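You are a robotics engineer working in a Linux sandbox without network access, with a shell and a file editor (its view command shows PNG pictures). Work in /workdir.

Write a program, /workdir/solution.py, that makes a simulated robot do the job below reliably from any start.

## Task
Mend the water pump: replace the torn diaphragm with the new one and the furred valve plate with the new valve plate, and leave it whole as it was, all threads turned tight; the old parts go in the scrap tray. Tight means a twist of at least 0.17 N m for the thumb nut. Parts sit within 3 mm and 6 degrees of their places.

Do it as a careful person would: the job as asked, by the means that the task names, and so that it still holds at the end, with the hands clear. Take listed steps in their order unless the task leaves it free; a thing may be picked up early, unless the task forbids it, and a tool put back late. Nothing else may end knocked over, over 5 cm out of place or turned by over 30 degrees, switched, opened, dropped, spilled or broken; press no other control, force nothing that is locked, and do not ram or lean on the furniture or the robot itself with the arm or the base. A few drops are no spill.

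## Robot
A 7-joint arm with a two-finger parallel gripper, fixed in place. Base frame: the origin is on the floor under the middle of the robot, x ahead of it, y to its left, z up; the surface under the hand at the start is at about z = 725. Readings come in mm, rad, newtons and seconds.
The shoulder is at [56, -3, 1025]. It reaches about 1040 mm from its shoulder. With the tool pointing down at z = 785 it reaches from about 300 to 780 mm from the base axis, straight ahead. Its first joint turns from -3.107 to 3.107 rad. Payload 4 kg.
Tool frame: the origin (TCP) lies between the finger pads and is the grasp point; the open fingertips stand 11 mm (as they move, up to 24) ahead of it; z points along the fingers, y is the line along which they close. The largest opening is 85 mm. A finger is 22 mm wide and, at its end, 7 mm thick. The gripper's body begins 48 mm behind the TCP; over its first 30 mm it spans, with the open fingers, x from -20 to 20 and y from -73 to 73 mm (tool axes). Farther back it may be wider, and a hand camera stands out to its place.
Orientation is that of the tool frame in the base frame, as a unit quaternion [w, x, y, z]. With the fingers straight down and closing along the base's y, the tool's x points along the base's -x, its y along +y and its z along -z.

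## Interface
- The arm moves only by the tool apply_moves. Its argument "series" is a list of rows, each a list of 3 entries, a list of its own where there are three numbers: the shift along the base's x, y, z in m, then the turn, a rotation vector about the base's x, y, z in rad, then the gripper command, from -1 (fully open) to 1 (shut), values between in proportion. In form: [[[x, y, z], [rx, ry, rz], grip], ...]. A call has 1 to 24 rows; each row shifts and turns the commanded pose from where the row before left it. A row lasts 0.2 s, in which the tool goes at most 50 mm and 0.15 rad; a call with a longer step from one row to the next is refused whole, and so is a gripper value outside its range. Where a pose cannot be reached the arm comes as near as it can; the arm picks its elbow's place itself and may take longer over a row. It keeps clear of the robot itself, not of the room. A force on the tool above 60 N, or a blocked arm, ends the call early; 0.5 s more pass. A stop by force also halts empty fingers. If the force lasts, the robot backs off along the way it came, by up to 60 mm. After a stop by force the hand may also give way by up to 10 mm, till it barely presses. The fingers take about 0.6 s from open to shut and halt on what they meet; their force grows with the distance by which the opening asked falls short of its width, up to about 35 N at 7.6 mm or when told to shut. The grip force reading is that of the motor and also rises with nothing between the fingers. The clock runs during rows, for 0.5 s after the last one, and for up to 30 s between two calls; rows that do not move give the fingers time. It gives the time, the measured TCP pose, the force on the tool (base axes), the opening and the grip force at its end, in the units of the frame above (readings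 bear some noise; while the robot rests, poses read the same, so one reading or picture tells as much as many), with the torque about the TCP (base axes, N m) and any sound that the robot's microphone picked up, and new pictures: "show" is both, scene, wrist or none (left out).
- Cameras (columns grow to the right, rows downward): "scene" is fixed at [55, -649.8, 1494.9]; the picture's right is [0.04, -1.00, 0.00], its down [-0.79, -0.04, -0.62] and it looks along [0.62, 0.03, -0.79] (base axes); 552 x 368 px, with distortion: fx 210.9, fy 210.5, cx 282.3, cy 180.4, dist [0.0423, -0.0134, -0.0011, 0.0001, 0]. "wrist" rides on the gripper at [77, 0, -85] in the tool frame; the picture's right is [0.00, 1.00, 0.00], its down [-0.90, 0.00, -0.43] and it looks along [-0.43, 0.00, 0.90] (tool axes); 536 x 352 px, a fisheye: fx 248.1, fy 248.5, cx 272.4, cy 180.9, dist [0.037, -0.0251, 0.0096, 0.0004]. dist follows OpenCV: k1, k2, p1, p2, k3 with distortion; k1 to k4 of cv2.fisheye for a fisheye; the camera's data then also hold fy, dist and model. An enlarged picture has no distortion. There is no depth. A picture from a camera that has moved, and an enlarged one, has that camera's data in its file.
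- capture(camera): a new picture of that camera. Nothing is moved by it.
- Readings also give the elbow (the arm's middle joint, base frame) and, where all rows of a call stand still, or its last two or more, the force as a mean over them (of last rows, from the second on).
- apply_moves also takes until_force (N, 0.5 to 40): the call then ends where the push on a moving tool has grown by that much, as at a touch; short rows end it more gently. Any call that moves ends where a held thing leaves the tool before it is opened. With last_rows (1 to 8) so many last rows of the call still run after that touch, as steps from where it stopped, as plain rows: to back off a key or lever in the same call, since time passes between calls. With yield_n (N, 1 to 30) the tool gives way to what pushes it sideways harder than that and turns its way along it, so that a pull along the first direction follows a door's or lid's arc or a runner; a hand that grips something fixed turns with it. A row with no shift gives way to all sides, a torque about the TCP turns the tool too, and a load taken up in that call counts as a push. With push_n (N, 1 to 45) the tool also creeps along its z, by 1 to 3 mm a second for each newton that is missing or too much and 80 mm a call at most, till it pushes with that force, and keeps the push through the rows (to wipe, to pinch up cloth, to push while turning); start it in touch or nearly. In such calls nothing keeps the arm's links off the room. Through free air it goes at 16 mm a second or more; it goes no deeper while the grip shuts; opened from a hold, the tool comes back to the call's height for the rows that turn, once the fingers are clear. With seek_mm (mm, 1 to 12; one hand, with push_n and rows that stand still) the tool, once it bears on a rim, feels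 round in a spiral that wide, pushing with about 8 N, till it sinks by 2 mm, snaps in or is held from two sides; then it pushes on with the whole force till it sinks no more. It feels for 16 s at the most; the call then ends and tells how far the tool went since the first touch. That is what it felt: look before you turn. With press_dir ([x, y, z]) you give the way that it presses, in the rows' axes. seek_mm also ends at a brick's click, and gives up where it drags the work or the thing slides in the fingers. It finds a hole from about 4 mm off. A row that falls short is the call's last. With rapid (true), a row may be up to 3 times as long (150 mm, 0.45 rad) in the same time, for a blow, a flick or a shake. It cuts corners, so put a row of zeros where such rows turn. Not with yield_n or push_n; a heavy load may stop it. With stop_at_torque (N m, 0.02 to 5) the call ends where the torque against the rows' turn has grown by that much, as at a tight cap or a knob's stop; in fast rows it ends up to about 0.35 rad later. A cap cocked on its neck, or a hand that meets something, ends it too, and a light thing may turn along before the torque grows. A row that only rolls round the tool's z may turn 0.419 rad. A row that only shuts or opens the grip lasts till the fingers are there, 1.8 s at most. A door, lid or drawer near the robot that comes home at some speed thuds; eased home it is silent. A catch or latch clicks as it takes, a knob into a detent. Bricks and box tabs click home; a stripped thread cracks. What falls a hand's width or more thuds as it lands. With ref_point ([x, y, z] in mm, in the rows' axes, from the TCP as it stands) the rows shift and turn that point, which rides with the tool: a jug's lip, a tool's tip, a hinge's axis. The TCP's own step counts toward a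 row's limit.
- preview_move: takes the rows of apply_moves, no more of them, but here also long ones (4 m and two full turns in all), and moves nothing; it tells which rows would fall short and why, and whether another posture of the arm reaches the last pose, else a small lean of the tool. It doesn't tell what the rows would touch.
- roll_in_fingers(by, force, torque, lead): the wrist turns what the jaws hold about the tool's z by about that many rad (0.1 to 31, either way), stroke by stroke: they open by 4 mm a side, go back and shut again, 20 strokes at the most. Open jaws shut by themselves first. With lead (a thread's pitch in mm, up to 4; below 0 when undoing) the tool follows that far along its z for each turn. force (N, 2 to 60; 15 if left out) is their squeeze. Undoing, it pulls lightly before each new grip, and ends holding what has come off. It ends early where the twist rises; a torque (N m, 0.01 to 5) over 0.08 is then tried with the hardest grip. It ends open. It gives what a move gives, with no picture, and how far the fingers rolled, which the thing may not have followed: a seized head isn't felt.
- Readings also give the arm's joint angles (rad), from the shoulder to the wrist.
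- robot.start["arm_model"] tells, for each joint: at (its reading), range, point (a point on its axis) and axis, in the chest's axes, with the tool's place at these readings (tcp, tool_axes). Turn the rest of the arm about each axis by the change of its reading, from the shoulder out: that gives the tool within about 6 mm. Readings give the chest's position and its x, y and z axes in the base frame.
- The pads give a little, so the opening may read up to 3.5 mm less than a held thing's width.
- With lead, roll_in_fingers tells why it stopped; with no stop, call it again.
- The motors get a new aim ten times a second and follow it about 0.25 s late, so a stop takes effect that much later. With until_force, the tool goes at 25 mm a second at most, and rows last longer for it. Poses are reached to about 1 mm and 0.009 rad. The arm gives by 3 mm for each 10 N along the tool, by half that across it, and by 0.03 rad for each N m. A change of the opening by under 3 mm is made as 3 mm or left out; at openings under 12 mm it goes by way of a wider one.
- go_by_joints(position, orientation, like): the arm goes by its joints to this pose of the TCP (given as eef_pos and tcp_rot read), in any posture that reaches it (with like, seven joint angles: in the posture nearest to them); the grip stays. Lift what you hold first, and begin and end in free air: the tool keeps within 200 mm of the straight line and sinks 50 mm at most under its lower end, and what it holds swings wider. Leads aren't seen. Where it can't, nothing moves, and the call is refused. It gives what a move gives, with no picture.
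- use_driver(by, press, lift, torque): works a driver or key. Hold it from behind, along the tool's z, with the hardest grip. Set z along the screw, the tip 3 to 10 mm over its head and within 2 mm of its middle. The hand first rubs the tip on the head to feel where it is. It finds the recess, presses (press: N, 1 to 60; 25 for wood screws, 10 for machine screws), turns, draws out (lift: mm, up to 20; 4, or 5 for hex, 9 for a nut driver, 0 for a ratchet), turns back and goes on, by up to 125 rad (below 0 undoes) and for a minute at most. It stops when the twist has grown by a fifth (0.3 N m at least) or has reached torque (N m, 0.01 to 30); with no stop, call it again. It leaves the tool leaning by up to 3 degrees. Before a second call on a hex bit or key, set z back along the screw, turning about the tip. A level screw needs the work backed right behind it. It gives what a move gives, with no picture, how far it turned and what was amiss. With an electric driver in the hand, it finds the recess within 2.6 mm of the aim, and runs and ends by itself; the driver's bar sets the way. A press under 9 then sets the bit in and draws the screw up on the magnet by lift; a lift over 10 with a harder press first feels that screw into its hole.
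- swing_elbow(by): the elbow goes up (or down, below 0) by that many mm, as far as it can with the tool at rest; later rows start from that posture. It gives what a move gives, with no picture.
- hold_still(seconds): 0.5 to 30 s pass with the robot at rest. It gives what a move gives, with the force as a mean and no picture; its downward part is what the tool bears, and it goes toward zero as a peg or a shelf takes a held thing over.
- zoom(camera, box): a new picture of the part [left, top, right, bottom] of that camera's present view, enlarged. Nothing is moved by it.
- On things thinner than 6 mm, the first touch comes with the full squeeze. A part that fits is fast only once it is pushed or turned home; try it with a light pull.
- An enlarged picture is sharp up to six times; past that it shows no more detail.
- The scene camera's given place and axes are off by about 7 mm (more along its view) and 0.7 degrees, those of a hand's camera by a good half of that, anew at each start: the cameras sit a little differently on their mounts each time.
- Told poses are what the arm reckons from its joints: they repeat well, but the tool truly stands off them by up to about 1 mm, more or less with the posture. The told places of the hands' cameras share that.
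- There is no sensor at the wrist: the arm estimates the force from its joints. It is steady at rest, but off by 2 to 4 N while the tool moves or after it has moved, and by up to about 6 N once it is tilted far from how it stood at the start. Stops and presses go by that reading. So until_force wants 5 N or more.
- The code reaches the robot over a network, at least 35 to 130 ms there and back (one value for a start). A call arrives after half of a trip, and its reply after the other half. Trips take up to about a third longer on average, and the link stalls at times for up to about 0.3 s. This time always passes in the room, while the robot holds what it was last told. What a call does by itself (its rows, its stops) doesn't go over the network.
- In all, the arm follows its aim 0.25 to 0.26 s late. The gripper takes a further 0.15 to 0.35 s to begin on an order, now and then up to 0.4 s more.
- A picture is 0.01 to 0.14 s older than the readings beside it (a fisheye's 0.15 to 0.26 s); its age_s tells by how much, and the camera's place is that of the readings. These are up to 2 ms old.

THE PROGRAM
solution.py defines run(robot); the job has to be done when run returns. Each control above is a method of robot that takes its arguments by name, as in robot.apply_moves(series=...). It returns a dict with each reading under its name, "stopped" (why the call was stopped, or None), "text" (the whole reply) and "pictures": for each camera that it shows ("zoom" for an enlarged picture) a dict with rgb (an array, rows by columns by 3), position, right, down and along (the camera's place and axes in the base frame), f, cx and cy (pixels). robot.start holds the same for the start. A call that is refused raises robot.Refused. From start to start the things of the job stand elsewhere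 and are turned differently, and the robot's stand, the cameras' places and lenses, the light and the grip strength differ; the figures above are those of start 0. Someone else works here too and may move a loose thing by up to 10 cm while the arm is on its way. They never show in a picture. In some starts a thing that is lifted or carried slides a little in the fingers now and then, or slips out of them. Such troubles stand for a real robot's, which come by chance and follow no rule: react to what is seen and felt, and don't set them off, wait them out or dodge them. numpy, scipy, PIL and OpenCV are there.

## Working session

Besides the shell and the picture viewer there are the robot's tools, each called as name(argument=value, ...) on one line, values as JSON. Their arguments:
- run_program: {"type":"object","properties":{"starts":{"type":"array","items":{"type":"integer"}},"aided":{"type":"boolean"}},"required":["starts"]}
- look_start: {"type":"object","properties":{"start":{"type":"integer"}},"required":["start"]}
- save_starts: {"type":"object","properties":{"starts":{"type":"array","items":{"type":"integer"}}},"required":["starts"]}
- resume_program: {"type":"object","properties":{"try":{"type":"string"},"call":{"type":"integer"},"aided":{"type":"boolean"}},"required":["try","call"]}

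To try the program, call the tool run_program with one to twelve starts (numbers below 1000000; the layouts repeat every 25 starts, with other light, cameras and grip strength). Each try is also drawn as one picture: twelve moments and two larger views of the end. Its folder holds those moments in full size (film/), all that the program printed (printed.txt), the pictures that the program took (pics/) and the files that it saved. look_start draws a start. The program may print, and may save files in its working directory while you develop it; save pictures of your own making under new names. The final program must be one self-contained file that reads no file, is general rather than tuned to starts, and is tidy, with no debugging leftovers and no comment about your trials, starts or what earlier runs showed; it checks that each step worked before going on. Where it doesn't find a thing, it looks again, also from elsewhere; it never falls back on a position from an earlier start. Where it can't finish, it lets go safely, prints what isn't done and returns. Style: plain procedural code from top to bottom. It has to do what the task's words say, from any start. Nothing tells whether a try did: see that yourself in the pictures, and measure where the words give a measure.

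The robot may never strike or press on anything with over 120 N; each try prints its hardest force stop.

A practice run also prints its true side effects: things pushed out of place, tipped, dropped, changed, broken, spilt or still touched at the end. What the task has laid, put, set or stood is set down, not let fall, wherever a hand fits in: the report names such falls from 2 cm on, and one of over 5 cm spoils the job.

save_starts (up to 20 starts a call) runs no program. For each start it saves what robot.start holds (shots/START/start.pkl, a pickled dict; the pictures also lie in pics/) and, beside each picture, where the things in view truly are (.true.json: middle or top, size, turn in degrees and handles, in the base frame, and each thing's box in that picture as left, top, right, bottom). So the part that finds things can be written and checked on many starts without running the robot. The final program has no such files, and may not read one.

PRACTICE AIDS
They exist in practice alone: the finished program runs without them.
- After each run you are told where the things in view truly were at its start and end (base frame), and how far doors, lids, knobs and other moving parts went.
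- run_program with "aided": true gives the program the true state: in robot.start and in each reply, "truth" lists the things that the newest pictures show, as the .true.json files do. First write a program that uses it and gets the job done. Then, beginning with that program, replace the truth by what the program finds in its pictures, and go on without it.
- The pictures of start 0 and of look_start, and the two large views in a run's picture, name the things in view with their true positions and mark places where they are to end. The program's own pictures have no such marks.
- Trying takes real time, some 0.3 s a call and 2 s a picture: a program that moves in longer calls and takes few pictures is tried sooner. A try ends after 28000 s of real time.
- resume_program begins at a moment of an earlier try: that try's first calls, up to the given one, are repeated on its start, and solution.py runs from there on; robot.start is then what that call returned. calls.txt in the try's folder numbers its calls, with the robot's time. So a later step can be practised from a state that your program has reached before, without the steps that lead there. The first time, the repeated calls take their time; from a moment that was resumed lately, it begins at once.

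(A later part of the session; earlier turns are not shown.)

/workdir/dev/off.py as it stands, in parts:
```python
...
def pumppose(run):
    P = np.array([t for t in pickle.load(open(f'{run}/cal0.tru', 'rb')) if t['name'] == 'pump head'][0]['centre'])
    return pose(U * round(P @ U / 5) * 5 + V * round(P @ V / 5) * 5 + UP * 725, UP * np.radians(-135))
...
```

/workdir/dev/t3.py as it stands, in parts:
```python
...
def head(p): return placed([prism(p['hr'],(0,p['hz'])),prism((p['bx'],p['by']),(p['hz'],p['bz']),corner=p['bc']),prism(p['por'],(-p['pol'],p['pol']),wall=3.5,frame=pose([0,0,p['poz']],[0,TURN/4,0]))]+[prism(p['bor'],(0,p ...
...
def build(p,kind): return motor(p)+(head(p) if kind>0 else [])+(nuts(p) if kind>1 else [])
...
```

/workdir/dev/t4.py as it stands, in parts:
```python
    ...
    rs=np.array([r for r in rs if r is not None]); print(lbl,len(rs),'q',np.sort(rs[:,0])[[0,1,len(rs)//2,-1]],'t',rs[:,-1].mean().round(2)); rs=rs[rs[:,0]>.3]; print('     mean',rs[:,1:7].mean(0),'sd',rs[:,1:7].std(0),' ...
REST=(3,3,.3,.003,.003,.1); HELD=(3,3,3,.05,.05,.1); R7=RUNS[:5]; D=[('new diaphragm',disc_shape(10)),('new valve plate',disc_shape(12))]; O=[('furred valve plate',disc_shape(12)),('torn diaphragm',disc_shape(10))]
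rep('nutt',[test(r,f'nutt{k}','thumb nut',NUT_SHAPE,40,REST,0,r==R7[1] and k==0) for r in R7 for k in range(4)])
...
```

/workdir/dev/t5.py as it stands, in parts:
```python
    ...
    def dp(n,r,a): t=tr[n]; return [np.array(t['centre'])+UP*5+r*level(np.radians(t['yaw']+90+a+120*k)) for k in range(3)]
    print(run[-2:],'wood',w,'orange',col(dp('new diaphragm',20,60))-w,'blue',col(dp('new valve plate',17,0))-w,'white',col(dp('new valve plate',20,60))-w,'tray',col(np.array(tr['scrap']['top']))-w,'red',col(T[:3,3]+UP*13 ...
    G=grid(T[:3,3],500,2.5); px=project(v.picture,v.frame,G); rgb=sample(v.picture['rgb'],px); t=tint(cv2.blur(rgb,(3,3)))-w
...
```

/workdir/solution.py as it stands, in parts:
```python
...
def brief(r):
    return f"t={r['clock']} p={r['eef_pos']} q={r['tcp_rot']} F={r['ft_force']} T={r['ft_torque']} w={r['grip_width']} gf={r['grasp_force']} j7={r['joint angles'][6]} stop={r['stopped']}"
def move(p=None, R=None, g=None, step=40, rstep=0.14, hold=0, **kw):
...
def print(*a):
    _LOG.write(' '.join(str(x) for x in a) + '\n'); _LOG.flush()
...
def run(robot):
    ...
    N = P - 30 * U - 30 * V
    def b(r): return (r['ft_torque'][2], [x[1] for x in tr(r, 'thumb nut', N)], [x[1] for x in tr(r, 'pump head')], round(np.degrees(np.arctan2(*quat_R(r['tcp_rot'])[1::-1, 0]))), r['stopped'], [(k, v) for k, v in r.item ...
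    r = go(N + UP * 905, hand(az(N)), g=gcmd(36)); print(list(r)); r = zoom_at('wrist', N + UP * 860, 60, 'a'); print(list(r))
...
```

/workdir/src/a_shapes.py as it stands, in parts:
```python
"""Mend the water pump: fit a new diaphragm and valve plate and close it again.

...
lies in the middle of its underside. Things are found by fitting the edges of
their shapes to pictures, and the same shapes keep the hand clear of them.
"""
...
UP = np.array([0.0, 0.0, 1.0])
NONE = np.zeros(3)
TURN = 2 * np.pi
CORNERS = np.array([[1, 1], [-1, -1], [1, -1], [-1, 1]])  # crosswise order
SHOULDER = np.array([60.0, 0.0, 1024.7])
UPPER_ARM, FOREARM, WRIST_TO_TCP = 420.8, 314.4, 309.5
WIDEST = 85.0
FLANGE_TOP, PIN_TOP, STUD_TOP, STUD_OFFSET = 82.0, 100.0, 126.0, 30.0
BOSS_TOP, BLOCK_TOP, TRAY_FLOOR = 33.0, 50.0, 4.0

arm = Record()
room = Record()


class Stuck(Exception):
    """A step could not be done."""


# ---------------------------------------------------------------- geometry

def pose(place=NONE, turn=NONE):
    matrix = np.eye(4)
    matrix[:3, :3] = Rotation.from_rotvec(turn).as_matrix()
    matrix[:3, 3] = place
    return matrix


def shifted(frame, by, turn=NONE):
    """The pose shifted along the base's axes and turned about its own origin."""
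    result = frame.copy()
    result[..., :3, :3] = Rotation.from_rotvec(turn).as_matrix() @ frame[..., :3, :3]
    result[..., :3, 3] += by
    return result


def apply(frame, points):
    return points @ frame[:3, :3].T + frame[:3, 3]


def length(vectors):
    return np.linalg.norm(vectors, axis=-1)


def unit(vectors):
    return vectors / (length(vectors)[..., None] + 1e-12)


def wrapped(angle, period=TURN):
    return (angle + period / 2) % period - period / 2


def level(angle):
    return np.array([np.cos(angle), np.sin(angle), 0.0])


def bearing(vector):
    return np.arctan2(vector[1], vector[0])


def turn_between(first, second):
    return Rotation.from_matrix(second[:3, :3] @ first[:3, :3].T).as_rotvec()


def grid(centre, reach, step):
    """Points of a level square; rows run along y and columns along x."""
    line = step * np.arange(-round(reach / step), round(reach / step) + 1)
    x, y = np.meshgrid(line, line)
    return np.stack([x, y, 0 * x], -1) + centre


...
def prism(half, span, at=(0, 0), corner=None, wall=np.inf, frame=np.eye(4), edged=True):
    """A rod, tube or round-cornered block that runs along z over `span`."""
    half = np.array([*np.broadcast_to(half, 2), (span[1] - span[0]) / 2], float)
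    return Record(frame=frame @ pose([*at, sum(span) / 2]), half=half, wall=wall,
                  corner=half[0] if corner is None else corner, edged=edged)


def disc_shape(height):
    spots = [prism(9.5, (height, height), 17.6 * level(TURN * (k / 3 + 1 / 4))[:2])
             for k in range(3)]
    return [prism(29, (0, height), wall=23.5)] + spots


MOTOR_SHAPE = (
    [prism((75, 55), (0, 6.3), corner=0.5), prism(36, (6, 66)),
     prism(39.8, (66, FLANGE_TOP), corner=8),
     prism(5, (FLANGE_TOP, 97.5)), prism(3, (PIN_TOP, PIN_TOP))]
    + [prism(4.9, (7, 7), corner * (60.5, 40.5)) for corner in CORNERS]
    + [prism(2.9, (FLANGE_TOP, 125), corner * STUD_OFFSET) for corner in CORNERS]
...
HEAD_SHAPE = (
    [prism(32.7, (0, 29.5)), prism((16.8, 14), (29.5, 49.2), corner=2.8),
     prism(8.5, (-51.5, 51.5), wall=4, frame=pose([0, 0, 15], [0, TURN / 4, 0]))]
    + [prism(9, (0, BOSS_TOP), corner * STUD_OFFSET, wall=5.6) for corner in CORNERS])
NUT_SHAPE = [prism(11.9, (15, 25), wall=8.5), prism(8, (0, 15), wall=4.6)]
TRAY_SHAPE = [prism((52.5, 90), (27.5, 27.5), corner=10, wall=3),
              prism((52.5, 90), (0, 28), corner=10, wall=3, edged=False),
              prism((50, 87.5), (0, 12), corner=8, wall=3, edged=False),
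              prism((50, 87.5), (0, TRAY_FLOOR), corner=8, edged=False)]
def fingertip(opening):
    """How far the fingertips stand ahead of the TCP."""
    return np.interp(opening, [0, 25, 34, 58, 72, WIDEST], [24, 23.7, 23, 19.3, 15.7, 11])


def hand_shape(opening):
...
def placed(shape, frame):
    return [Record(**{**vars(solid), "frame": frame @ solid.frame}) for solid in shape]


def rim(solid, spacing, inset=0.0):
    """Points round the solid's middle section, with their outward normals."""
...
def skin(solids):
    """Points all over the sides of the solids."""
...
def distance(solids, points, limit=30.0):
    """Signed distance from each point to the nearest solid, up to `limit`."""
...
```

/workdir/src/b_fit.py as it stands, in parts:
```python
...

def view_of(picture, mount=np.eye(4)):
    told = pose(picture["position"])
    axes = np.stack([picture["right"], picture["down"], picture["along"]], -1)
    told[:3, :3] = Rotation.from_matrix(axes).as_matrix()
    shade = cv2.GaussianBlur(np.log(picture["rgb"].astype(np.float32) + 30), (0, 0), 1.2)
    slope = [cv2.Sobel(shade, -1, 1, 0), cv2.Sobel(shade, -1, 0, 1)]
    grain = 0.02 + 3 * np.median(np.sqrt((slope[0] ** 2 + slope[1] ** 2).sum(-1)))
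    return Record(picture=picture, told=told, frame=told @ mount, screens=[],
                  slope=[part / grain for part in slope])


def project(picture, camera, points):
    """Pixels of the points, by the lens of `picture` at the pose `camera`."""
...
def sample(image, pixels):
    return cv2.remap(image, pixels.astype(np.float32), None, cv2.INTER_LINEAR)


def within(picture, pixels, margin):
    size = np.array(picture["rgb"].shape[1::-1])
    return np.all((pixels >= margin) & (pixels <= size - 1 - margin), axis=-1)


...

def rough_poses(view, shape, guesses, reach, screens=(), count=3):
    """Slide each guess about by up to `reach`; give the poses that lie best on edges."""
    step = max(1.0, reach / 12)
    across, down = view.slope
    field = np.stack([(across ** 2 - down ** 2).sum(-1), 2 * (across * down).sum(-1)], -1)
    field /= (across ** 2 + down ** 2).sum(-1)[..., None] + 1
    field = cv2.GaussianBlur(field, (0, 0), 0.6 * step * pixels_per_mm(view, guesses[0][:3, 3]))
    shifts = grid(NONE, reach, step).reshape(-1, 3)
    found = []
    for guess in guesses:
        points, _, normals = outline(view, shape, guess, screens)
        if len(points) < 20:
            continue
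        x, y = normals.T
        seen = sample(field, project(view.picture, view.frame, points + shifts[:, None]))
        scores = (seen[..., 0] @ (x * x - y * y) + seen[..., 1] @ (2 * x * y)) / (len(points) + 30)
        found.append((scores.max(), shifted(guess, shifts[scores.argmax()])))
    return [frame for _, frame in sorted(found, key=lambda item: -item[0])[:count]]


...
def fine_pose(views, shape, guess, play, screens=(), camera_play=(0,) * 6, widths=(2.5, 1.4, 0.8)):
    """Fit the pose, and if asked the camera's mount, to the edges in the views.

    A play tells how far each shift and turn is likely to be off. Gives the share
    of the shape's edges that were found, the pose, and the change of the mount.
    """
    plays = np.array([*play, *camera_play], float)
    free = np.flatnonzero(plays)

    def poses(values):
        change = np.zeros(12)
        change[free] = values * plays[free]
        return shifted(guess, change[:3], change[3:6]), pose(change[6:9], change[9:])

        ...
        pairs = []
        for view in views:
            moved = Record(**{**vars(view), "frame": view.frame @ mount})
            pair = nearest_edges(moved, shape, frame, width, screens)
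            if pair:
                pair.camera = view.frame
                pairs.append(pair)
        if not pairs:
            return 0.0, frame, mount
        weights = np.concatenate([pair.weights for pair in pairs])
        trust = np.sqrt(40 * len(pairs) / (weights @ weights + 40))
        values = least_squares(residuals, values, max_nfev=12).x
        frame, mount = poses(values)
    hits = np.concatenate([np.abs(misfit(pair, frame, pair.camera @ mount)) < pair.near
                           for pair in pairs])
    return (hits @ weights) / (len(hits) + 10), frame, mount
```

View /workdir/pics/m.png

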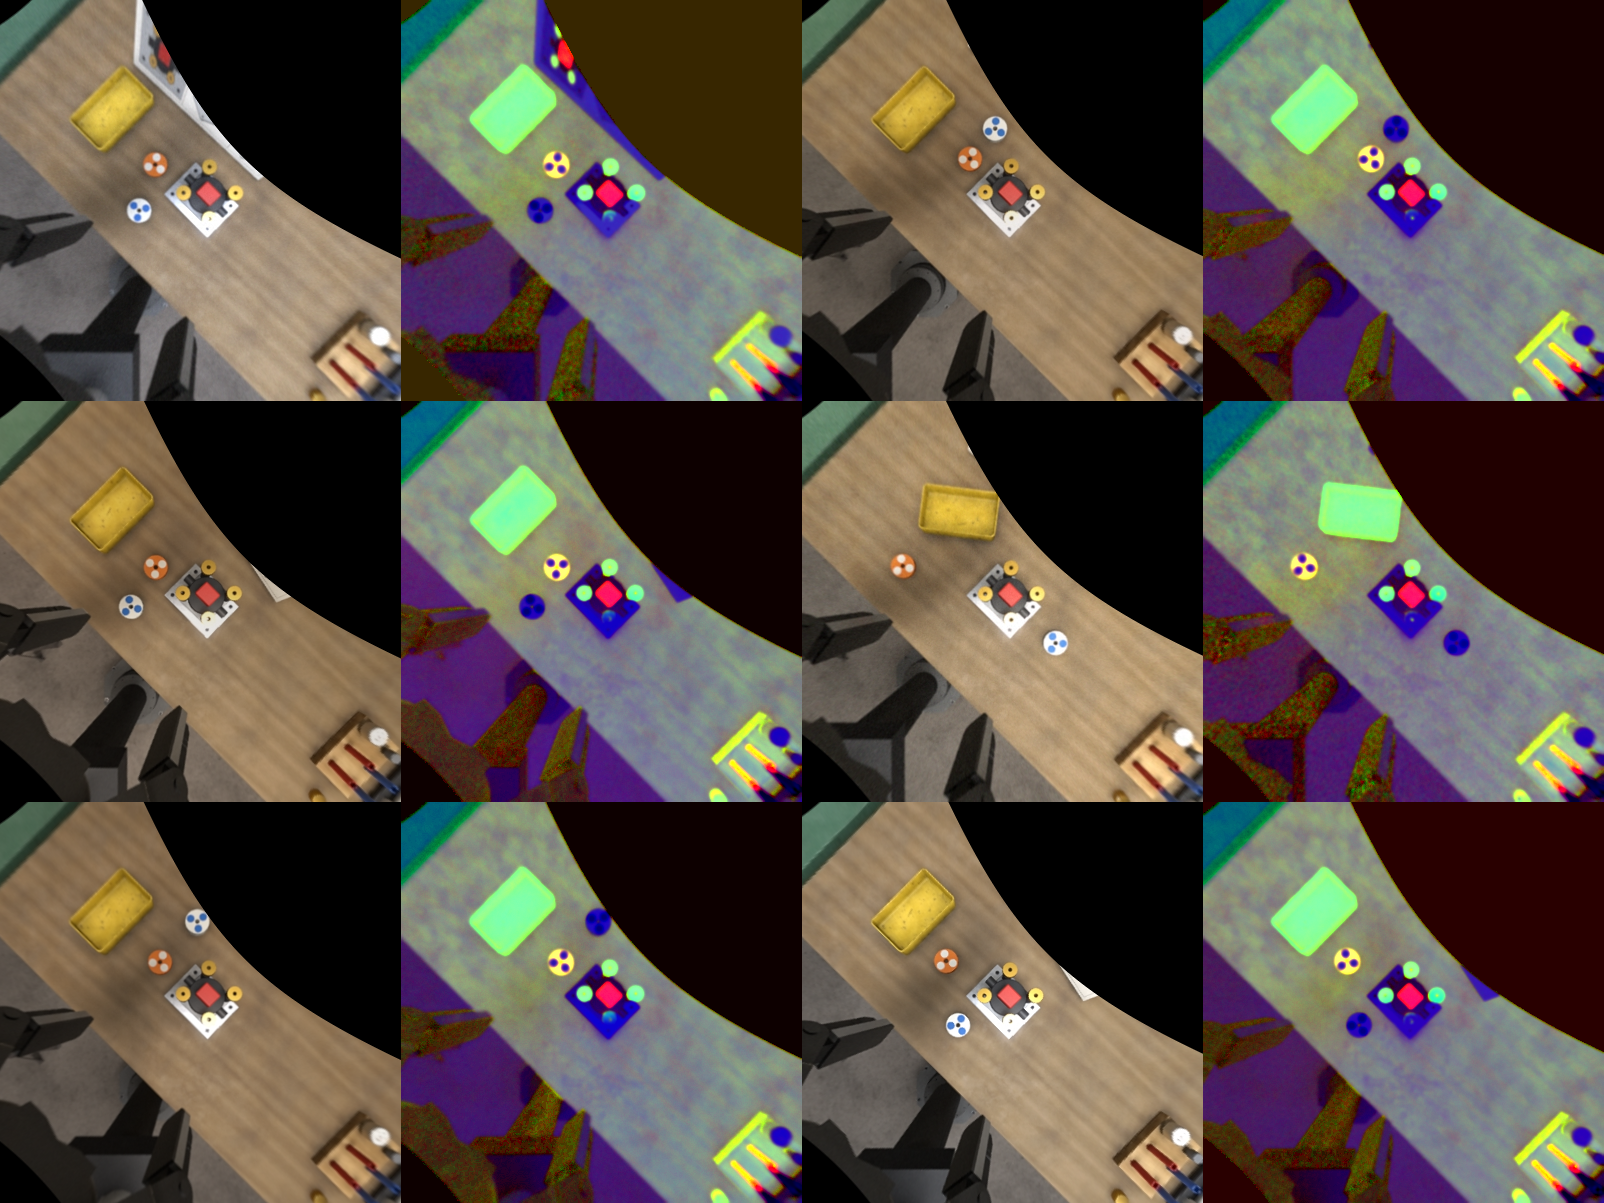

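```bash
cd /workdir && python3 - <<'E'
s=open('src/a_shapes.py').read()
s=s.replace('''class Stuck(Exception):
    """A step could not be done."""
''','''class Stuck(Exception):
    """A step could not be done."""


class Slipped(Exception):
    """The held thing has left the fingers."""
''')
s=s.replace('''WIDEST = 85.0
''','''LONGEST_STRETCH = 722.0  # from the shoulder to the wrist
WRIST_STOP = 2.85  # how far the last joint is rolled either way
WIDEST = 85.0
ROUGH_TABLE = 725.0
CELL = 2.5  # of the table's map
''')
s=s.replace('''
arm = Record()''','''THREAD_LENGTH, THREAD_TURNS = 6.0, 6.0
TIGHT = 0.21  # N m: what the task asks, and some for the noise of the reading

arm = Record()''')
s=s.replace('''def grid(centre''','''def downward(heading, lean=0.0, place=NONE):
    """A hand with its camera toward `heading`, and its fingers leaning that way."""
    return pose(place, UP * heading) @ np.diag([1, -1, -1, 1]) @ pose(turn=[0, lean, 0])


def tilt(frame):
    return np.arccos(np.clip(frame[..., 2, 2], -1, 1))


def grid(centre''')
s+='''# ------------------------------------------------------------------ things

def new_thing(name, shape, colour, patch, period, width=0.0, waist=0.0, **more):
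    """A thing not yet found.

    colour: its tint against the table's, and the spread; patch: how wide that shows.
    period: the turn after which it looks the same. width, waist: where it is gripped.
    """
    points = skin(shape)
    middle = UP * points[:, 2].max() / 2
    thing = Record(name=name, shape=shape, colour=colour, patch=patch, period=period,
                   width=width, waist=waist, skin=points, middle=middle,
                   radius=length(points - middle).max(), sides=np.arange(24) * TURN / 24,
                   lying=TURN / 4, sure=0.5, pose=None, mounted=False, askew=False)
    vars(thing).update(more)
    room.things.append(thing)
    return thing


def new_disc(name, height, colour):
    return new_thing(name, disc_shape(height), colour, 50, TURN / 3, 58, height / 2)


def centre(thing):
    return apply(thing.pose, thing.middle)


def others(*but):
    return [thing for thing in room.things
            if thing.pose is not None and not any(thing is left_out for left_out in but)]


def solids_of(things):
    return [solid for thing in things for solid in placed(thing.shape, thing.pose)]


def obstacles(*but):
    return room.furniture + solids_of(others(arm.held, *but))


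def riders(thing):
    """The thing and all that moves with it."""
    return [thing] + [part for part in others() if part.mounted and thing is room.pump]


def put(thing, frame):
    change = frame @ np.linalg.inv(thing.pose)
    for part in riders(thing):
        part.pose = change @ part.pose


def whole_shape(thing):
    return placed(solids_of(riders(thing)), np.linalg.inv(thing.pose))


'''
open('src/a_shapes.py','w').write(s)
s=open('src/b_fit.py').read()
s=s.replace('''    A play tells how far each shift and turn is likely to be off. Gives the share
    of the shape's edges that were found, the pose, and the change of the mount.
''','''    A play tells how far each shift and turn is likely to be off. The result's share
    is how much of the shape's edges was found; its merit also counts their length.
''')
s=s.replace("            return 0.0, frame, mount\n","            return NO_FIT\n")
s=s.replace('''    return (hits @ weights) / (len(hits) + 10), frame, mount
''','''    share = (hits @ weights) / (len(hits) + 10)
    return Record(share=share, merit=(share - 0.4) * len(hits), pose=frame, mount=mount)


def best_fit(view, shape, guesses, reach, play, screens=(), count=3):
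    fits = [fine_pose([view], shape, rough, play, screens)
            for rough in rough_poses(view, shape, guesses, reach, screens, count)]
    return max(fits, key=lambda fit: fit.share, default=NO_FIT)
''')
s=s.replace('''def view_of(''','''NO_FIT = Record(share=0.0, merit=0.0)


def view_of(''',1)
s=s.replace("def rough_poses(view, shape, guesses, reach, screens=(), count=3):","def rough_poses(view, shape, guesses, reach, screens, count):")
open('src/b_fit.py','w').write(s)
E
cat > src/c_move.py <<'E'
# ------------------------------------------------------------------ moving

def read(reply):
    w, x, y, z = reply["tcp_rot"]
    arm.hand = pose(reply["eef_pos"], Rotation.from_quat([x, y, z, w]).as_rotvec())
    arm.opening = reply["grip_width"]
    arm.roll = reply["joint angles"][6]
    if arm.held:
        arm.held.pose = arm.hand @ arm.in_hand
    return reply


def follow(path, **stops):
    """Send the hand through the poses, a row for each; tell whether it wasn't stopped."""
    for first in range(0, len(path), 24):
        rows = []
        for target in path[first:first + 24]:
            rows.append([np.round((target - arm.aim)[:3, 3] / 1000, 8).tolist(),
                         np.round(turn_between(arm.aim, target), 8).tolist(),
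                         float(1 - 2 * arm.asked / WIDEST)])
            arm.aim = target
        stopped = read(arm.robot.apply_moves(series=rows, **stops))["stopped"]
        if stopped:
            arm.aim = arm.hand
        if arm.held and ("left the tool" in str(stopped) or arm.opening < arm.held.width - 7):
            arm.held = None
            raise Slipped
        if stopped:
            return False
    return True


def posture(hands):
    """The arm's stretch, and its wrist's bend and roll, at these poses of the hand."""
    x, y, z, place = (hands[..., :3, k] for k in range(4))
    wrist = place - WRIST_TO_TCP * z - SHOULDER
    stretch = length(wrist)
    cosine = (FOREARM ** 2 + stretch ** 2 - UPPER_ARM ** 2) / (2 * FOREARM * stretch)
    slope = (np.arcsin(wrist[..., 2] / stretch) - np.arccos(np.clip(cosine, -1, 1)))[..., None]
    forearm = unit(wrist * (1, 1, 0)) * np.cos(slope) + UP * np.sin(slope)
    along_x, along_y, along_z = (np.sum(forearm * axis, -1) for axis in (x, y, z))
    return stretch, np.arccos(np.clip(along_z, -1, 1)), np.arctan2(along_y, along_x)


def strain(hands):
    """How awkward these poses are for the arm; infinite where it can't take them."""
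    stretch, bend, roll = posture(hands)
    possible = (stretch < LONGEST_STRETCH - 3) & (stretch > 290) & (bend < 1.95) & (bend > 0.15)
    cost = 0.06 * roll ** 2 + 0.004 * np.maximum(stretch - 700, 0)
    return np.where(possible & (np.abs(roll) < 2.6), cost, np.inf)


def way(start, end, step=35.0):
    """Poses along the straight line, rolling the way round that the wrist allows."""
    axis = np.cross(start[:3, 2], end[:3, 2])
    swing = unit(axis) * np.arctan2(length(axis), start[:3, 2] @ end[:3, 2])
    twist = turn_between(shifted(start, NONE, swing), end) @ end[:3, 2]
    shift = (end - start)[:3, 3]

    def poses(angle):
        count = int(max(length(shift) / step, np.hypot(angle, length(swing)) / 0.14)) + 1
        return [shifted(start @ pose(turn=UP * angle * part), shift * part, swing * part)
                for part in np.linspace(0, 1, count + 1)]

    last_roll = np.unwrap([arm.roll, *posture(np.array(poses(twist)))[2]])[-1]
    return poses(twist + last_roll - wrapped(last_roll))[1:]


def glide(target, step=35.0, **stops):
    return follow(way(arm.aim, target, step), **stops)


def rise(by, step=35.0, **stops):
    return glide(shifted(arm.aim, UP * by), step, **stops)


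def set_jaws(opening):
    arm.asked = opening
    follow([arm.aim])


def settle(target):
    """Go to a pose close by and nudge the hand till its fingertips truly are there."""
    glide(target, 12)
    for _ in range(5):
        off = apply(target, UP * 25) - apply(arm.hand, UP * 25)
        turn = turn_between(arm.hand, target)
        if length(off * (1, 1, 0.5)) < 0.45 and length(turn) < 0.012:
            break
        glide(shifted(arm.aim, 0.7 * off, 0.5 * turn))
    if length((target - arm.hand)[:3, 3]) > 4:
        raise Stuck("the arm does not get to where it should")
    arm.aim = target


def gaps(hands, points, solids):
    """How near the points, riding on each of the hands, come to the solids."""
    hands = np.array(hands)
    riding = points @ np.swapaxes(hands[:, :3, :3], 1, 2) + hands[:, None, :3, 3]
    return distance(solids, riding, 20).min(1)


def raised(hand, height):
    """The hand at that height, drawn in as far as the arm's reach demands."""
    hand = shifted(hand, UP * max(0, height - hand[2, 3]))
    wrist = apply(hand, -UP * WRIST_TO_TCP) - SHOULDER
    excess = length(wrist[:2]) - np.sqrt(LONGEST_STRETCH ** 2 - wrist[2] ** 2)
    return shifted(hand, -max(0, excess) * unit(wrist * (1, 1, 0)))


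def route(target, points, least):
    """The legs up, across and down to the target, as low as is well clear of all."""
    solids = obstacles()
    lowest = max(arm.aim[2, 3], target[2, 3], least)
    for height in np.arange(lowest, max(lowest + 1, room.table + 340), 12):
        ups = [way(arm.aim, start, 10) + way(start, raised(start, height), 10)
               for start in (arm.aim, arm.aim @ pose(-UP * 45))]
        straight, backward = (gaps(up, points, solids).min() for up in ups)
        start = arm.aim @ pose(-UP * 45) if straight < min(3, backward - 1) else arm.aim
        stops = [arm.aim, start, raised(start, height), raised(target, height), target]
        if gaps([stops[2], *way(stops[2], stops[3], 10)], points, solids).min() > 12:
            break
    legs = [way(a, b) + [b] if np.abs(a - b).max() > 1e-6 else []
            for a, b in zip(stops, stops[1:])]
    return legs[0] + legs[1], legs[2] + legs[3]


def travel(target, opening=None):
    """Go to a pose anywhere; the jaws take up the opening on the way."""
    opening = arm.asked if opening is None else opening
    points = np.concatenate([skin(hand_shape(arm.opening)),
                             apply(arm.in_hand, arm.held.skin) if arm.held
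                             else skin(hand_shape(opening))])
    for least in (0, room.table + 250, room.table + 320):
        up, onward = route(target, points, least)
        if follow(up):
            arm.asked = opening
            if follow(onward + [target]) and length((target - arm.hand)[:3, 3]) < 7:
                return
        arm.aim = arm.hand
    raise Stuck("the arm's way is blocked")


E
cat > src/d_see.py <<'E'
# ----------------------------------------------------------------- looking

def wrist_view(picture):
    view = view_of(picture, arm.mount)
    view.hand = view.told @ np.linalg.inv(arm.camera)
    view.screens = placed(hand_shape(arm.opening), view.hand)
    return view


def wide_view(camera="wrist"):
    picture = arm.robot.capture(camera=camera)["pictures"][camera]
    return wrist_view(picture) if camera == "wrist" else view_of(picture)


def close_view(point, radius, camera="wrist"):
    """An enlarged picture of what lies within `radius` of the point."""
    lens = arm.robot.start["pictures"][camera]
    frame = arm.hand @ arm.camera @ arm.mount if camera == "wrist" else view_of(lens).frame
    ray = unit(point - frame[:3, 3])
    sides = unit(np.cross(ray, frame[:3, :2].T))
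    pixels = project(lens, frame, point + radius * np.concatenate([sides, -sides]))
    size = np.array(lens["rgb"].shape[1::-1])
    low = np.clip(pixels.min(0), 0, size - 24)
    high = np.clip(pixels.max(0), low + 24, size)
    box = [int(edge) for edge in (*low, *high)]
    picture = arm.robot.zoom(camera=camera, box=box)["pictures"]["zoom"]
    return wrist_view(picture) if camera == "wrist" else view_of(picture)


def look_from(eye, point):
    """Take the hand's camera to `eye`, facing the point; tell whether the arm can."""
    outward = bearing(eye - SHOULDER)
    hands = np.array([downward(outward + aside, lean) for aside in np.arange(-1.5, 1.6, 0.5)
                      for lean in np.arange(-0.2, 0.9, 0.1)])
    hands[:, :3, 3] = eye - hands[:, :3, :3] @ arm.camera[:3, 3]
    past_fingers = unit(arm.camera[:3, 2] + UP)
    costs = strain(hands) + 8 * (1 - hands[:, :3, :3] @ past_fingers @ unit(point - eye))
    costs[gaps(hands, skin(hand_shape(WIDEST)), obstacles()) < 15] = np.inf
    if costs.min() > 2:
        return False
    travel(hands[costs.argmin()], WIDEST)
    return True


def tints(view, points):
    """Redness, yellowness and brightness at the points, against those of the table."""
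    pixels = project(view.picture, view.frame, points)
    colours = cv2.blur(sample(view.picture["rgb"], pixels).astype(np.float32), (3, 3))
    red, green, blue = np.moveaxis(np.log(colours + 8), -1, 0)
    result = np.stack([red - green, green - blue, green], -1) - room.tint
    seen = within(view.picture, pixels, 2) & (colours.max(-1) > 40)
    return np.where(seen[..., None], result, np.nan)


def sightings(view, thing, points, likelihood):
    """The places among the points that show the thing's colour, likeliest first."""
    match = length(tints(view, points)[..., :2] - thing.colour[:2]) < thing.colour[2]
    share = cv2.GaussianBlur(np.float32(match & (likelihood > 0)), (0, 0), thing.patch / 3 / CELL)
    scores = (share > 0.12) * (np.minimum(share, 0.25) + 0.25 * share) * likelihood
    found = []
    while scores.max() > 0 and len(found) < 9:
        found.append(points[np.unravel_index(scores.argmax(), scores.shape)])
        scores[length(points - found[-1]) < 0.8 * thing.patch + 8] = 0
    return found


def spins(thing, coarseness=4.0):
    """Turns about the thing's own axis, `coarseness` mm apart at its rim."""
    return [pose(turn=UP * angle)
            for angle in np.arange(0, thing.period + 1e-6, coarseness / thing.radius)]


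def play_of(thing):
    return (4, 4, 4, 0.15, 0.15, 0.15) if thing.askew else (4, 4, 0.4, 0.003, 0.003, 0.1)


def refresh(thing, view=None, reach=12):
    """Fit the thing anew near where it was; tell whether it is there."""
    view = view or close_view(centre(thing), 0.9 * thing.radius + reach + 3)
    guesses = [thing.pose @ pose(turn=UP * aside / thing.radius) for aside in (0, -5, 5)]
    fit = best_fit(view, whole_shape(thing), guesses, reach, play_of(thing),
                   solids_of(others(*riders(thing))), 2)
    if fit.share > thing.sure:
        put(thing, fit.pose)
    return fit.share > thing.sure


def resting(thing, turn, height, eye, point):
    """The thing, so turned, resting at that height with its middle on the line of sight."""
    around = apply(turn, thing.skin - thing.middle)
    along = (height - around[:, 2].min() - eye[2]) / (point - eye)[2]
    return pose(eye + along * (point - eye)) @ turn @ pose(-thing.middle)


def fits_at(thing, point, anyhow):
    """Fits of the thing along the line of sight to the point: upright, or lying anyhow."""
    view = close_view(point, (1.5 if anyhow else 1.1) * thing.radius + 25)
    eye = view.frame[:3, 3]
    ray = np.linspace(eye, point, 200)
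    heights = [room.table]
    stances = [spins(thing)]
    if anyhow:
        for hit in ray[distance(obstacles(), ray) < 0][:1]:
            heights += [hit[2], hit[2] + 25] if hit[2] > room.table + 30 else []
        for slopes in ([np.pi], [thing.lying], [0.35, 0.75, np.pi - 0.35, np.pi - 0.75]):
            stances.append([pose(turn=UP * heading) @ pose(turn=[slope, 0, 0]) @ spin
                            for slope in slopes for spin in spins(thing, 14)
                            for heading in np.arange(0, TURN, 0.22 / (np.sin(slope) + 0.02))])
    nearby = solids_of(other for other in others()
                       if length(ray - centre(other)).min() < other.radius + thing.radius)
    play = (5, 5, 6, 0.2, 0.2, 0.2) if anyhow else (5, 5, 0.5, 0.005, 0.005, 0.1)
    return [best_fit(view, thing.shape, [resting(thing, turn, height, eye, point) for turn in turns],
                     min(24, 1.2 * thing.radius), play, nearby)
            for height in heights for turns in stances]


def plausible(thing, frame):
    """Whether the thing could rest there: not inside another, and not in the air."""
    place = apply(frame, thing.middle)
    twins = [other for other in others() if other.width == thing.width
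             and length(centre(other) - place) < 7]
    return not twins and -7 < distance(obstacles(), apply(frame, thing.skin)).min() < 12


def find(thing, near, fallen=False):
    """Search the table for a thing, from above `near` and then from all round."""
    was, thing.pose, thing.mounted = thing.pose, None, False
    near = np.array([near[0], near[1], room.table])
    likelihood = room.top * np.exp(-length(room.cells - near) / (1000 if was is None else 250))
    outward = bearing(near - SHOULDER)
    for aside, away in ((np.pi, 60), (-1.7, 190), (1.7, 190), (0, 90), (np.pi, 230)):
        if not look_from(near + away * level(outward + aside) + UP * 350, near):
            continue
        points = sightings(wide_view(), thing, room.cells + thing.middle, likelihood)
        for anyhow in ([True] if fallen else [False] if was is None else [False, True]):
            for point in points:
                fits = [fit for fit in fits_at(thing, point, anyhow)
                        if fit.share > thing.sure + 0.05 and plausible(thing, fit.pose)]
                if fits:
                    found = max(fits, key=lambda fit: fit.merit).pose
                    thing.pose, thing.askew = nearest_alike(thing, found, was), anyhow
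                    return
    raise Stuck(f"the {thing.name} is nowhere to be seen")


def alike(thing):
    """The turns about its own axis that leave the thing looking the same."""
    count = round(TURN / thing.period) if thing.period else 24
    return np.array([pose(turn=UP * TURN * k / count) for k in range(count)])


def nearest_alike(thing, frame, wanted):
    if wanted is None:
        return frame
    return min(frame @ alike(thing), key=lambda option: length(turn_between(option, wanted)))


# ------------------------------------------------------ getting to know the room

def set_table(height):
    room.table = height
    room.furniture = [prism(3000, (height - 200, height), edged=False)]


def spot_pump(camera):
    """Places where this camera may be seeing the pump, best first."""
    pump = room.pump
    view = wide_view(camera)
    points = grid(SHOULDER * (1, 1, 0) + UP * (room.table + FLANGE_TOP + BLOCK_TOP), 900, CELL)
    in_reach = np.abs(length((points - SHOULDER)[..., :2]) - 580) < 300
    fits = []
    for point in sightings(view, pump, points, in_reach):
        close = close_view(point - UP * 35, 105, camera)
        foot = pose(point - UP * (FLANGE_TOP + BLOCK_TOP))
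        fits.append(best_fit(close, whole_shape(pump), [foot @ spin for spin in spins(pump, 9)],
                             24, (10, 10, 10, 0.015, 0.015, 0.1)))
        if fits[-1].share > 0.5:
            break
    return sorted((fit for fit in fits if fit.share > 0.25), key=lambda fit: -fit.share)


def find_pump():
    """Find the pump with the hand's camera, first where the scene camera suggests."""
    outward = bearing(arm.hand[:3, 3] - SHOULDER)
    places = [fit.pose[:3, 3] for fit in spot_pump("scene")[:2]]
    places += [SHOULDER + 580 * level(outward + aside) for aside in (0, 0.7, -0.7, 1.4, -1.4)]
    for x, y, _ in places:
        place = np.array([x, y, room.table])
        if look_from(place - 90 * level(bearing(place - SHOULDER)) + UP * 420, place):
            for fit in spot_pump("wrist")[:1]:
                if fit.share > room.pump.sure:
                    put(room.pump, pose(fit.pose[:3, 3], UP * bearing(fit.pose[:3, 0])))
                    return
    raise Stuck("the pump is nowhere to be seen")


def feel_height():
    """Touch the top of the pump head, to learn how high the pump and the table are."""
    top = apply(room.pump.pose, UP * (FLANGE_TOP + BLOCK_TOP))
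    travel(downward(bearing(top - SHOULDER), 0, top + UP * (fingertip(16) + 28)), 16)
    touches = []
    for step in (2.5, 1.0, 1.0, 1.0):
        if rise(top[2] + fingertip(16) - 20 - arm.aim[2, 3], step, until_force=6):
            break
        touches.append(arm.hand[2, 3] - fingertip(16))
        rise(4)
        if len(touches) > 1 and abs(touches[-1] - touches[-2]) < 1:
            put(room.pump, shifted(room.pump.pose, UP * (touches[-1] - top[2])))
            set_table(room.pump.pose[2, 3])
            return
    raise Stuck("the top of the pump could not be felt")


def calibrate():
    """Look at the pump from all round, to learn how the camera sits on the hand."""
    pump, shape = room.pump, whole_shape(room.pump)
    top = apply(pump.pose, UP * STUD_TOP)
    views, seen = [], []
    for k, aside in enumerate((-2.5, -1.25, 0, 1.25, 2.5)):
        hand = downward(bearing(top - SHOULDER) + aside, 0, top + UP * (65, 80)[k % 2])
        travel(raised(hand @ pose([-25, (20, -25)[k % 2], 0]), 0), WIDEST)
        follow([arm.aim])
        view = close_view(top, 66)
        fit = best_fit(view, shape, [shifted(pump.pose, UP * up) for up in (-6, 0, 6)], 22,
                       (6, 6, 6, 0.02, 0.02, 0.04))
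        if fit.share > pump.sure:
            views.append(view)
            seen.append(np.linalg.inv(view.frame) @ fit.pose)
    if len(views) < 4:
        raise Stuck("the pump could not be measured")
    marks = np.array([[*corner * STUD_OFFSET, z] for corner in CORNERS for z in (60, 140)])

    def guess(values):
        return shifted(pump.pose, [*values[6:8], 0], UP * values[8]), pose(values[:3], values[3:6])

    def disagreement(values):
        frame, mount = guess(values)
        return np.concatenate([50 * values[3:6]] + [
            (apply(view.told @ mount @ sight, marks) - apply(frame, marks)).ravel()
            for view, sight in zip(views, seen)])

    frame, mount = guess(least_squares(disagreement, np.zeros(9), loss="soft_l1").x)
    for view in views:
        view.frame = view.told @ mount
    fit = fine_pose(views, shape, frame, (3, 3, 0, 0, 0, 0.03),
                    camera_play=(3, 3, 3, 0.01, 0.01, 0.01), widths=(1.5, 0.8))
    if fit.share < pump.sure:
        raise Stuck("the pictures of the pump do not agree")
    put(pump, fit.pose)
    arm.mount = mount @ fit.mount


def map_table():
    """Map where the table is bare, and note the leaflet that leans behind the work."""
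    foot = room.pump.pose[:3, 3]
    outward = level(bearing(foot - SHOULDER))
    room.cells = grid(foot, 550, CELL)
    from_pump = length(room.cells - foot)
    bare, paper = np.zeros((2, *from_pump.shape), bool)
    for eye, aim in ((-90, -140), (0, 100)):
        if look_from(foot + eye * outward + UP * 400, foot + aim * outward):
            seen = tints(wide_view(), room.cells)
            usual = np.nanmedian(seen[(from_pump > 110) & (from_pump < 190)], axis=0)
            room.tint = room.tint + usual
            seen -= usual
            bare |= (length(seen[..., :2]) < 0.11) & (seen[..., 2] > -0.8)
            paper |= (length(seen[..., :2] + (0.14, 0.19)) < 0.13) & (seen[..., 2] > 0.1)
    bare = largest_patch(cv2.medianBlur(np.uint8(bare), 5))
    if bare.sum() * CELL ** 2 < 250 ** 2:
        raise Stuck("no bare table is to be seen")
    room.space = CELL * cv2.distanceTransform(np.uint8(bare), cv2.DIST_L2, 5)
    room.top = hull(bare)
    paper = np.uint8(paper & (from_pump > 100) & ((room.cells - foot) @ outward > -50))
    paper = cv2.morphologyEx(paper, cv2.MORPH_CLOSE, np.ones((5, 5), np.uint8))
    leaflet = largest_patch(paper)
    if leaflet.sum() * CELL ** 2 > 120 ** 2:
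        room.top &= ~hull(note_leaflet(leaflet, bearing(outward)))


def largest_patch(mask):
    _, labels = cv2.connectedComponents(mask, connectivity=4)
    return labels == 1 + np.bincount(labels.ravel(), minlength=2)[1:].argmax()


def hull(mask):
    filled = np.zeros(mask.shape, np.uint8)
    return cv2.fillConvexPoly(filled, cv2.convexHull(cv2.findNonZero(np.uint8(mask))), 1) > 0


def note_leaflet(mask, outward):
    """Stand a leaning board on the straight near edge of the mask; give its cells."""
    points = room.cells[mask]
    lines = []
    for angle in outward + np.arange(-0.8, 0.8, 0.01):
        counts, bounds = np.histogram(points @ level(angle), np.arange(0, 1500, 2 * CELL))
        steps = counts[2:] - 3 * counts[:-2]
        lines.append((steps.max(), angle, bounds[steps.argmax() + 1]))
    _, angle, near = max(lines)
    behind, along = room.cells @ level(angle) - near, room.cells @ level(angle + TURN / 4)
    ends = np.percentile(along[mask & (behind > 0) & (behind < 25)], [0.5, 99.5])
    foot = near * level(angle) + ends.mean() * level(angle + TURN / 4) + UP * room.table
    room.furniture.append(prism((20, np.ptp(ends) / 2 + 10), (0, 300), (20, 0), corner=0.5,
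                                frame=pose(foot, UP * angle) @ pose(turn=[0, 0.44, 0])))
    return mask & (behind > 0)


E
cat > src/e_handle.py <<'E'
# ------------------------------------------------------------------- places

def new_place(base, frames, entry=0.0, lean=0.0):
    """Where a thing may end: any of `frames` on the thing `base`, or on the table.

    It may meet the base from `entry` mm above on; the hand may lean there by `lean`.
    """
    return Record(base=base, frames=np.array(frames), entry=entry, lean=lean)


def goals_of(place):
    return place.base.pose @ place.frames if place.base else place.frames


def all_round(place=NONE):
    return np.array([pose(place, UP * TURN * k / 24) for k in range(24)])


def spare_place(thing, slope=0.0):
    """A roomy spot of bare table near the pump, for the thing upright or tipped by `slope`."""
    space = room.space
    for other in others(thing):
        space = np.minimum(space, length((room.cells - centre(other))[..., :2]) - other.radius)
    out = length((room.cells - SHOULDER)[..., :2])
    costs = (length(room.cells - room.pump.pose[:3, 3]) - np.minimum(room.space, 110)
             + 8 * np.maximum(thing.radius + 48 - space, 0)
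             + 5 * np.maximum(np.abs(out - 530) - 130, 0))
    best = np.unravel_index(costs.argmin(), costs.shape)
    if space[best] < thing.radius + 15:
        raise Stuck(f"there is no room to put the {thing.name} down")
    tipped = pose(turn=[slope, 0, 0])
    lowest = apply(tipped, thing.skin)[:, 2].min()
    stances = tipped @ alike(thing)[::1 if thing.period else 4] if slope else [tipped]
    return new_place(None, [frame @ stance for stance in stances
                            for frame in all_round(room.cells[best] - UP * lowest)], lean=1.05)


def tray_place(thing):
    """The spots along the tray's middle that leave room for a second disc."""
    slots = [np.array([0, along, TRAY_FLOOR]) for along in (-50, -17, 17, 50)]
    free = [slot for slot in slots
            if all(length(apply(room.tray.pose, slot) - centre(other)) > 62
                   for other in others(thing, room.tray))]
    if not free:
        raise Stuck("there is no room in the scrap tray")
    return new_place(room.tray, np.concatenate([all_round(slot) for slot in free]), 24, 0.7)


def seat_place(thing, seat, tip, lean=0.0):
    """A seat on the pump, reached over a pin or studs that end at the height `tip`."""
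    frames = [seat] if thing is room.head else seat @ alike(thing)
    return new_place(room.pump, frames, tip - seat[2, 3], lean)


# ----------------------------------------------------------------- handling

def grasps_of(thing):
    """Poses of the hand in the thing's frame, and by how much each is too shallow."""
    deepest = min(7.5, thing.waist - 1.5)
    grasps, shortfalls = [], []
    for side in thing.sides:
        for lean in np.radians(np.arange(-180, 180, 5)):
            hand = downward(side, lean, UP * thing.waist)
            if tilt(thing.pose @ hand) > np.pi - 1.05:
                for short in (0, 1.5, 3, 4.5, 6):
                    ahead = deepest - short - fingertip(thing.width)
                    grasps.append(hand @ pose([7 * np.sin(2 * lean), 0, ahead]))
                    shortfalls.append(short)
    return np.array(grasps), np.array(shortfalls)


def hover(thing, hand):
    """The hand drawn back from its grasp till the fingertips are clear above the thing."""
    top = apply(thing.pose, thing.skin)[:, 2].max()
    if over_pump(thing):
        top = max(top, room.table + STUD_TOP)
    below = top + 14 - apply(hand, UP * fingertip(thing.width))[2] + 11 * abs(hand[2, 0])
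    return hand @ pose(-UP * below / abs(hand[2, 2]))


def over_pump(thing):
    return length((centre(thing) - centre(room.pump))[:2]) < 50 and centre(thing)[2] > room.table + 60


def crowding(hand, points, solids):
    """A cost for the hand's nearness to things; infinite where it would touch them."""
    there, above, behind = gaps([hand, shifted(hand, UP * 6), hand @ pose(-UP * 30)], points, solids)
    gap = min(above, behind)
    return np.inf if there < 0.8 or gap < 1.5 else 0.04 * max(0, 7 - gap) ** 2


def plan(thing, place):
    """The easiest grasp and goal that take the thing to the place, or None."""
    goals = goals_of(place)
    if arm.held:
        grasps, costs = np.linalg.inv(arm.in_hand)[None], np.zeros(1)
    else:
        grasps, shortfalls = grasps_of(thing)
        hands = thing.pose @ grasps
        costs = (strain(hands) + 3 * (np.pi - tilt(hands)) ** 2 + 0.1 * shortfalls
                 + 0.03 * length(hands[:, :3, 0] - arm.aim[:3, 0]))
    ends = goals @ grasps[:, None]
    leans = np.pi - tilt(ends)
    costs = costs[:, None] + strain(ends) + 3 * leans ** 2
    costs[leans > place.lean + (0.12 if arm.held else 0.03)] = np.inf
    taking, leaving = skin(hand_shape(thing.width + 14)), skin(hand_shape(thing.width + 8))
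    before, after = obstacles(), obstacles(thing)
    at_start = {0: 0.0} if arm.held else {}
    best, least, tried = None, np.inf, 0
    for grasp, goal in zip(*np.unravel_index(np.argsort(costs, axis=None), costs.shape)):
        if costs[grasp, goal] >= least or tried > 1000:
            break
        if grasp not in at_start:
            at_start[grasp] = crowding(thing.pose @ grasps[grasp], taking, before)
        cost = costs[grasp, goal] + at_start[grasp]
        if cost < least:
            tried += 1
            cost += crowding(ends[grasp, goal], leaving, after)
        if cost < least:
            best, least = Record(grasp=grasps[grasp], goal=goals[goal]), cost - 0.02
    return best


def view_in_hand(thing):
    """A close picture of the held thing, with the hand's frame as its base frame."""
    view = close_view(centre(thing), 0.95 * thing.radius + 8)
    view.frame = arm.camera @ arm.mount
    view.screens = hand_shape(arm.opening)
    return view


def fit_in_hand(thing, view, slides=(0,), pivots=(0,)):
    waist = apply(arm.first_hold, UP * thing.waist)
    guesses = [pose(waist - slide * arm.hand[2, :3], [0, pivot, 0]) @ pose(-waist) @ arm.first_hold
               for slide in slides for pivot in pivots]
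    return best_fit(view, thing.shape, guesses, 0, (0.7, 0.3, 3, 0.01, 0.08, 0.02))


def take_hold(thing):
    """Shut the fingers on the thing and note how it sits; tell whether it sits well."""
    set_jaws(0)
    if not -5 < arm.opening - thing.width < 3:
        return False
    view = view_in_hand(thing)
    held = np.linalg.inv(view.hand) @ thing.pose
    held[1, 3] -= apply(held, UP * thing.waist)[1]
    play = (3, 0.3, 1.5, 0.1, 0.1, 0.1) if thing.askew else (3, 0.2, 0, 0, 0, 0.02)
    fit = best_fit(view, thing.shape, [shifted(held, [x, 0, 0]) for x in range(-6, 7)], 0, play)
    if fit.share < thing.sure - 0.2 or abs((fit.pose - held)[0, 3]) > 4.5:
        return False
    arm.held, thing.mounted = thing, False
    arm.in_hand = arm.first_hold = fit.pose
    arm.first_fit = fit_in_hand(thing, view)
    return True


def check_hold(thing):
    """See how the thing has slid in the fingers since they shut; tell whether it shows."""
    view = view_in_hand(thing)
    fit = fit_in_hand(thing, view, np.arange(-2, 13))
    if fit.share < 0.7 * arm.first_fit.share:
        fit = fit_in_hand(thing, view, np.arange(-2, 13), np.arange(-0.6, 0.7, 0.1))
    if fit.share < 0.5 * arm.first_fit.share:
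        return False
    arm.in_hand = fit.pose @ np.linalg.inv(arm.first_fit.pose) @ arm.first_hold
    thing.pose = arm.hand @ arm.in_hand
    return True


def lift(thing):
    """Draw the held thing straight up, off any pin or stud; tell whether it came freely."""
    lowest = apply(thing.pose, thing.skin)[:, 2].min()
    by = max(8, room.table + STUD_TOP + 4 - lowest) if over_pump(thing) else 8
    return rise(by, 4, until_force=15)


def let_go(thing):
    """Open the fingers and draw them back from the thing."""
    arm.held = None
    set_jaws(thing.width + 8)
    back = hover(thing, arm.aim)
    follow(way(arm.aim, back, 12) + [back])


def pick(thing, place):
    """Take the thing up in a grasp that suits the place; tell whether that worked."""
    choice = plan(thing, place)
    if not choice:
        return False
    travel(hover(thing, thing.pose @ choice.grasp), thing.width + 14)
    expected = centre(thing)
    if not refresh(thing):
        find(thing, expected, thing.askew)
        return False
    choice = plan(thing, place)
    if not choice or length(centre(thing) - expected) > 3:
        return False
    hand = thing.pose @ choice.grasp
    if length(turn_between(arm.aim, hand)) > 0.3:
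        travel(hover(thing, hand))
    if not glide(hand @ pose(-UP * 2), 3.5, until_force=6):
        glide(hover(thing, hand), 12)
        return False
    settle(hand)
    if take_hold(thing) and (lift(thing) or lift(thing)):
        return True
    if arm.held:
        glide(hand, 2, until_force=6)
    let_go(thing)
    return False


def lower(thing, goal, entry):
    """Lower the held thing to the goal by feel; tell whether it got there."""
    hand = goal @ np.linalg.inv(arm.in_hand)
    settle(shifted(hand, UP * (entry + 3)))
    for force in (6, 8, 12):
        rise(hand[2, 3] - 5 - arm.aim[2, 3], 1.5, until_force=force)
        left = thing.pose[2, 3] - goal[2, 3]
        if left < 2.2:
            return True
        if left > entry - 3 and force > 6:
            break
    rise(hand[2, 3] + entry + 14 - arm.aim[2, 3], 4)
    return False


def bring(thing, place):
    """Carry the held thing to the place and lower it there; tell whether it sits."""
    misses = 0
    for _ in range(10):
        choice = plan(thing, place)
        if not choice:
            return False
        travel(shifted(choice.goal @ choice.grasp, UP * (place.entry + 14)))
        if place.base:
            expected = centre(place.base)
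            if not watch(place.base):
                return False
            if length(centre(place.base) - expected) > 5:
                continue
        if not check_hold(thing) and place.base is room.pump:
            return False
        choice = plan(thing, place)
        aside = 1.5 * level(2.4 * misses) if misses > 1 else NONE
        if choice and lower(thing, shifted(choice.goal, aside), max(place.entry, 4)):
            return True
        misses += 1
        if place.base is not room.pump and misses > 1:
            break
    return False


def watch(base):
    """Make sure of the pump or the tray from where the hand is; tell whether it shows."""
    top = apply(base.pose, 1.6 * base.middle)
    return (refresh(base, close_view(top, 0.85 * base.radius if base is room.tray else 72))
            or refresh(base, close_view(top, base.radius + 30), 40))


def set_aside(thing, slope=0.0):
    """Put the held thing down on a spare spot of the table."""
    for _ in range(4):
        place = spare_place(thing, slope)
        if bring(thing, place):
            let_go(thing)
            return
        room.space[length(room.cells - place.frames[0][:3, 3]) < 50] = 0
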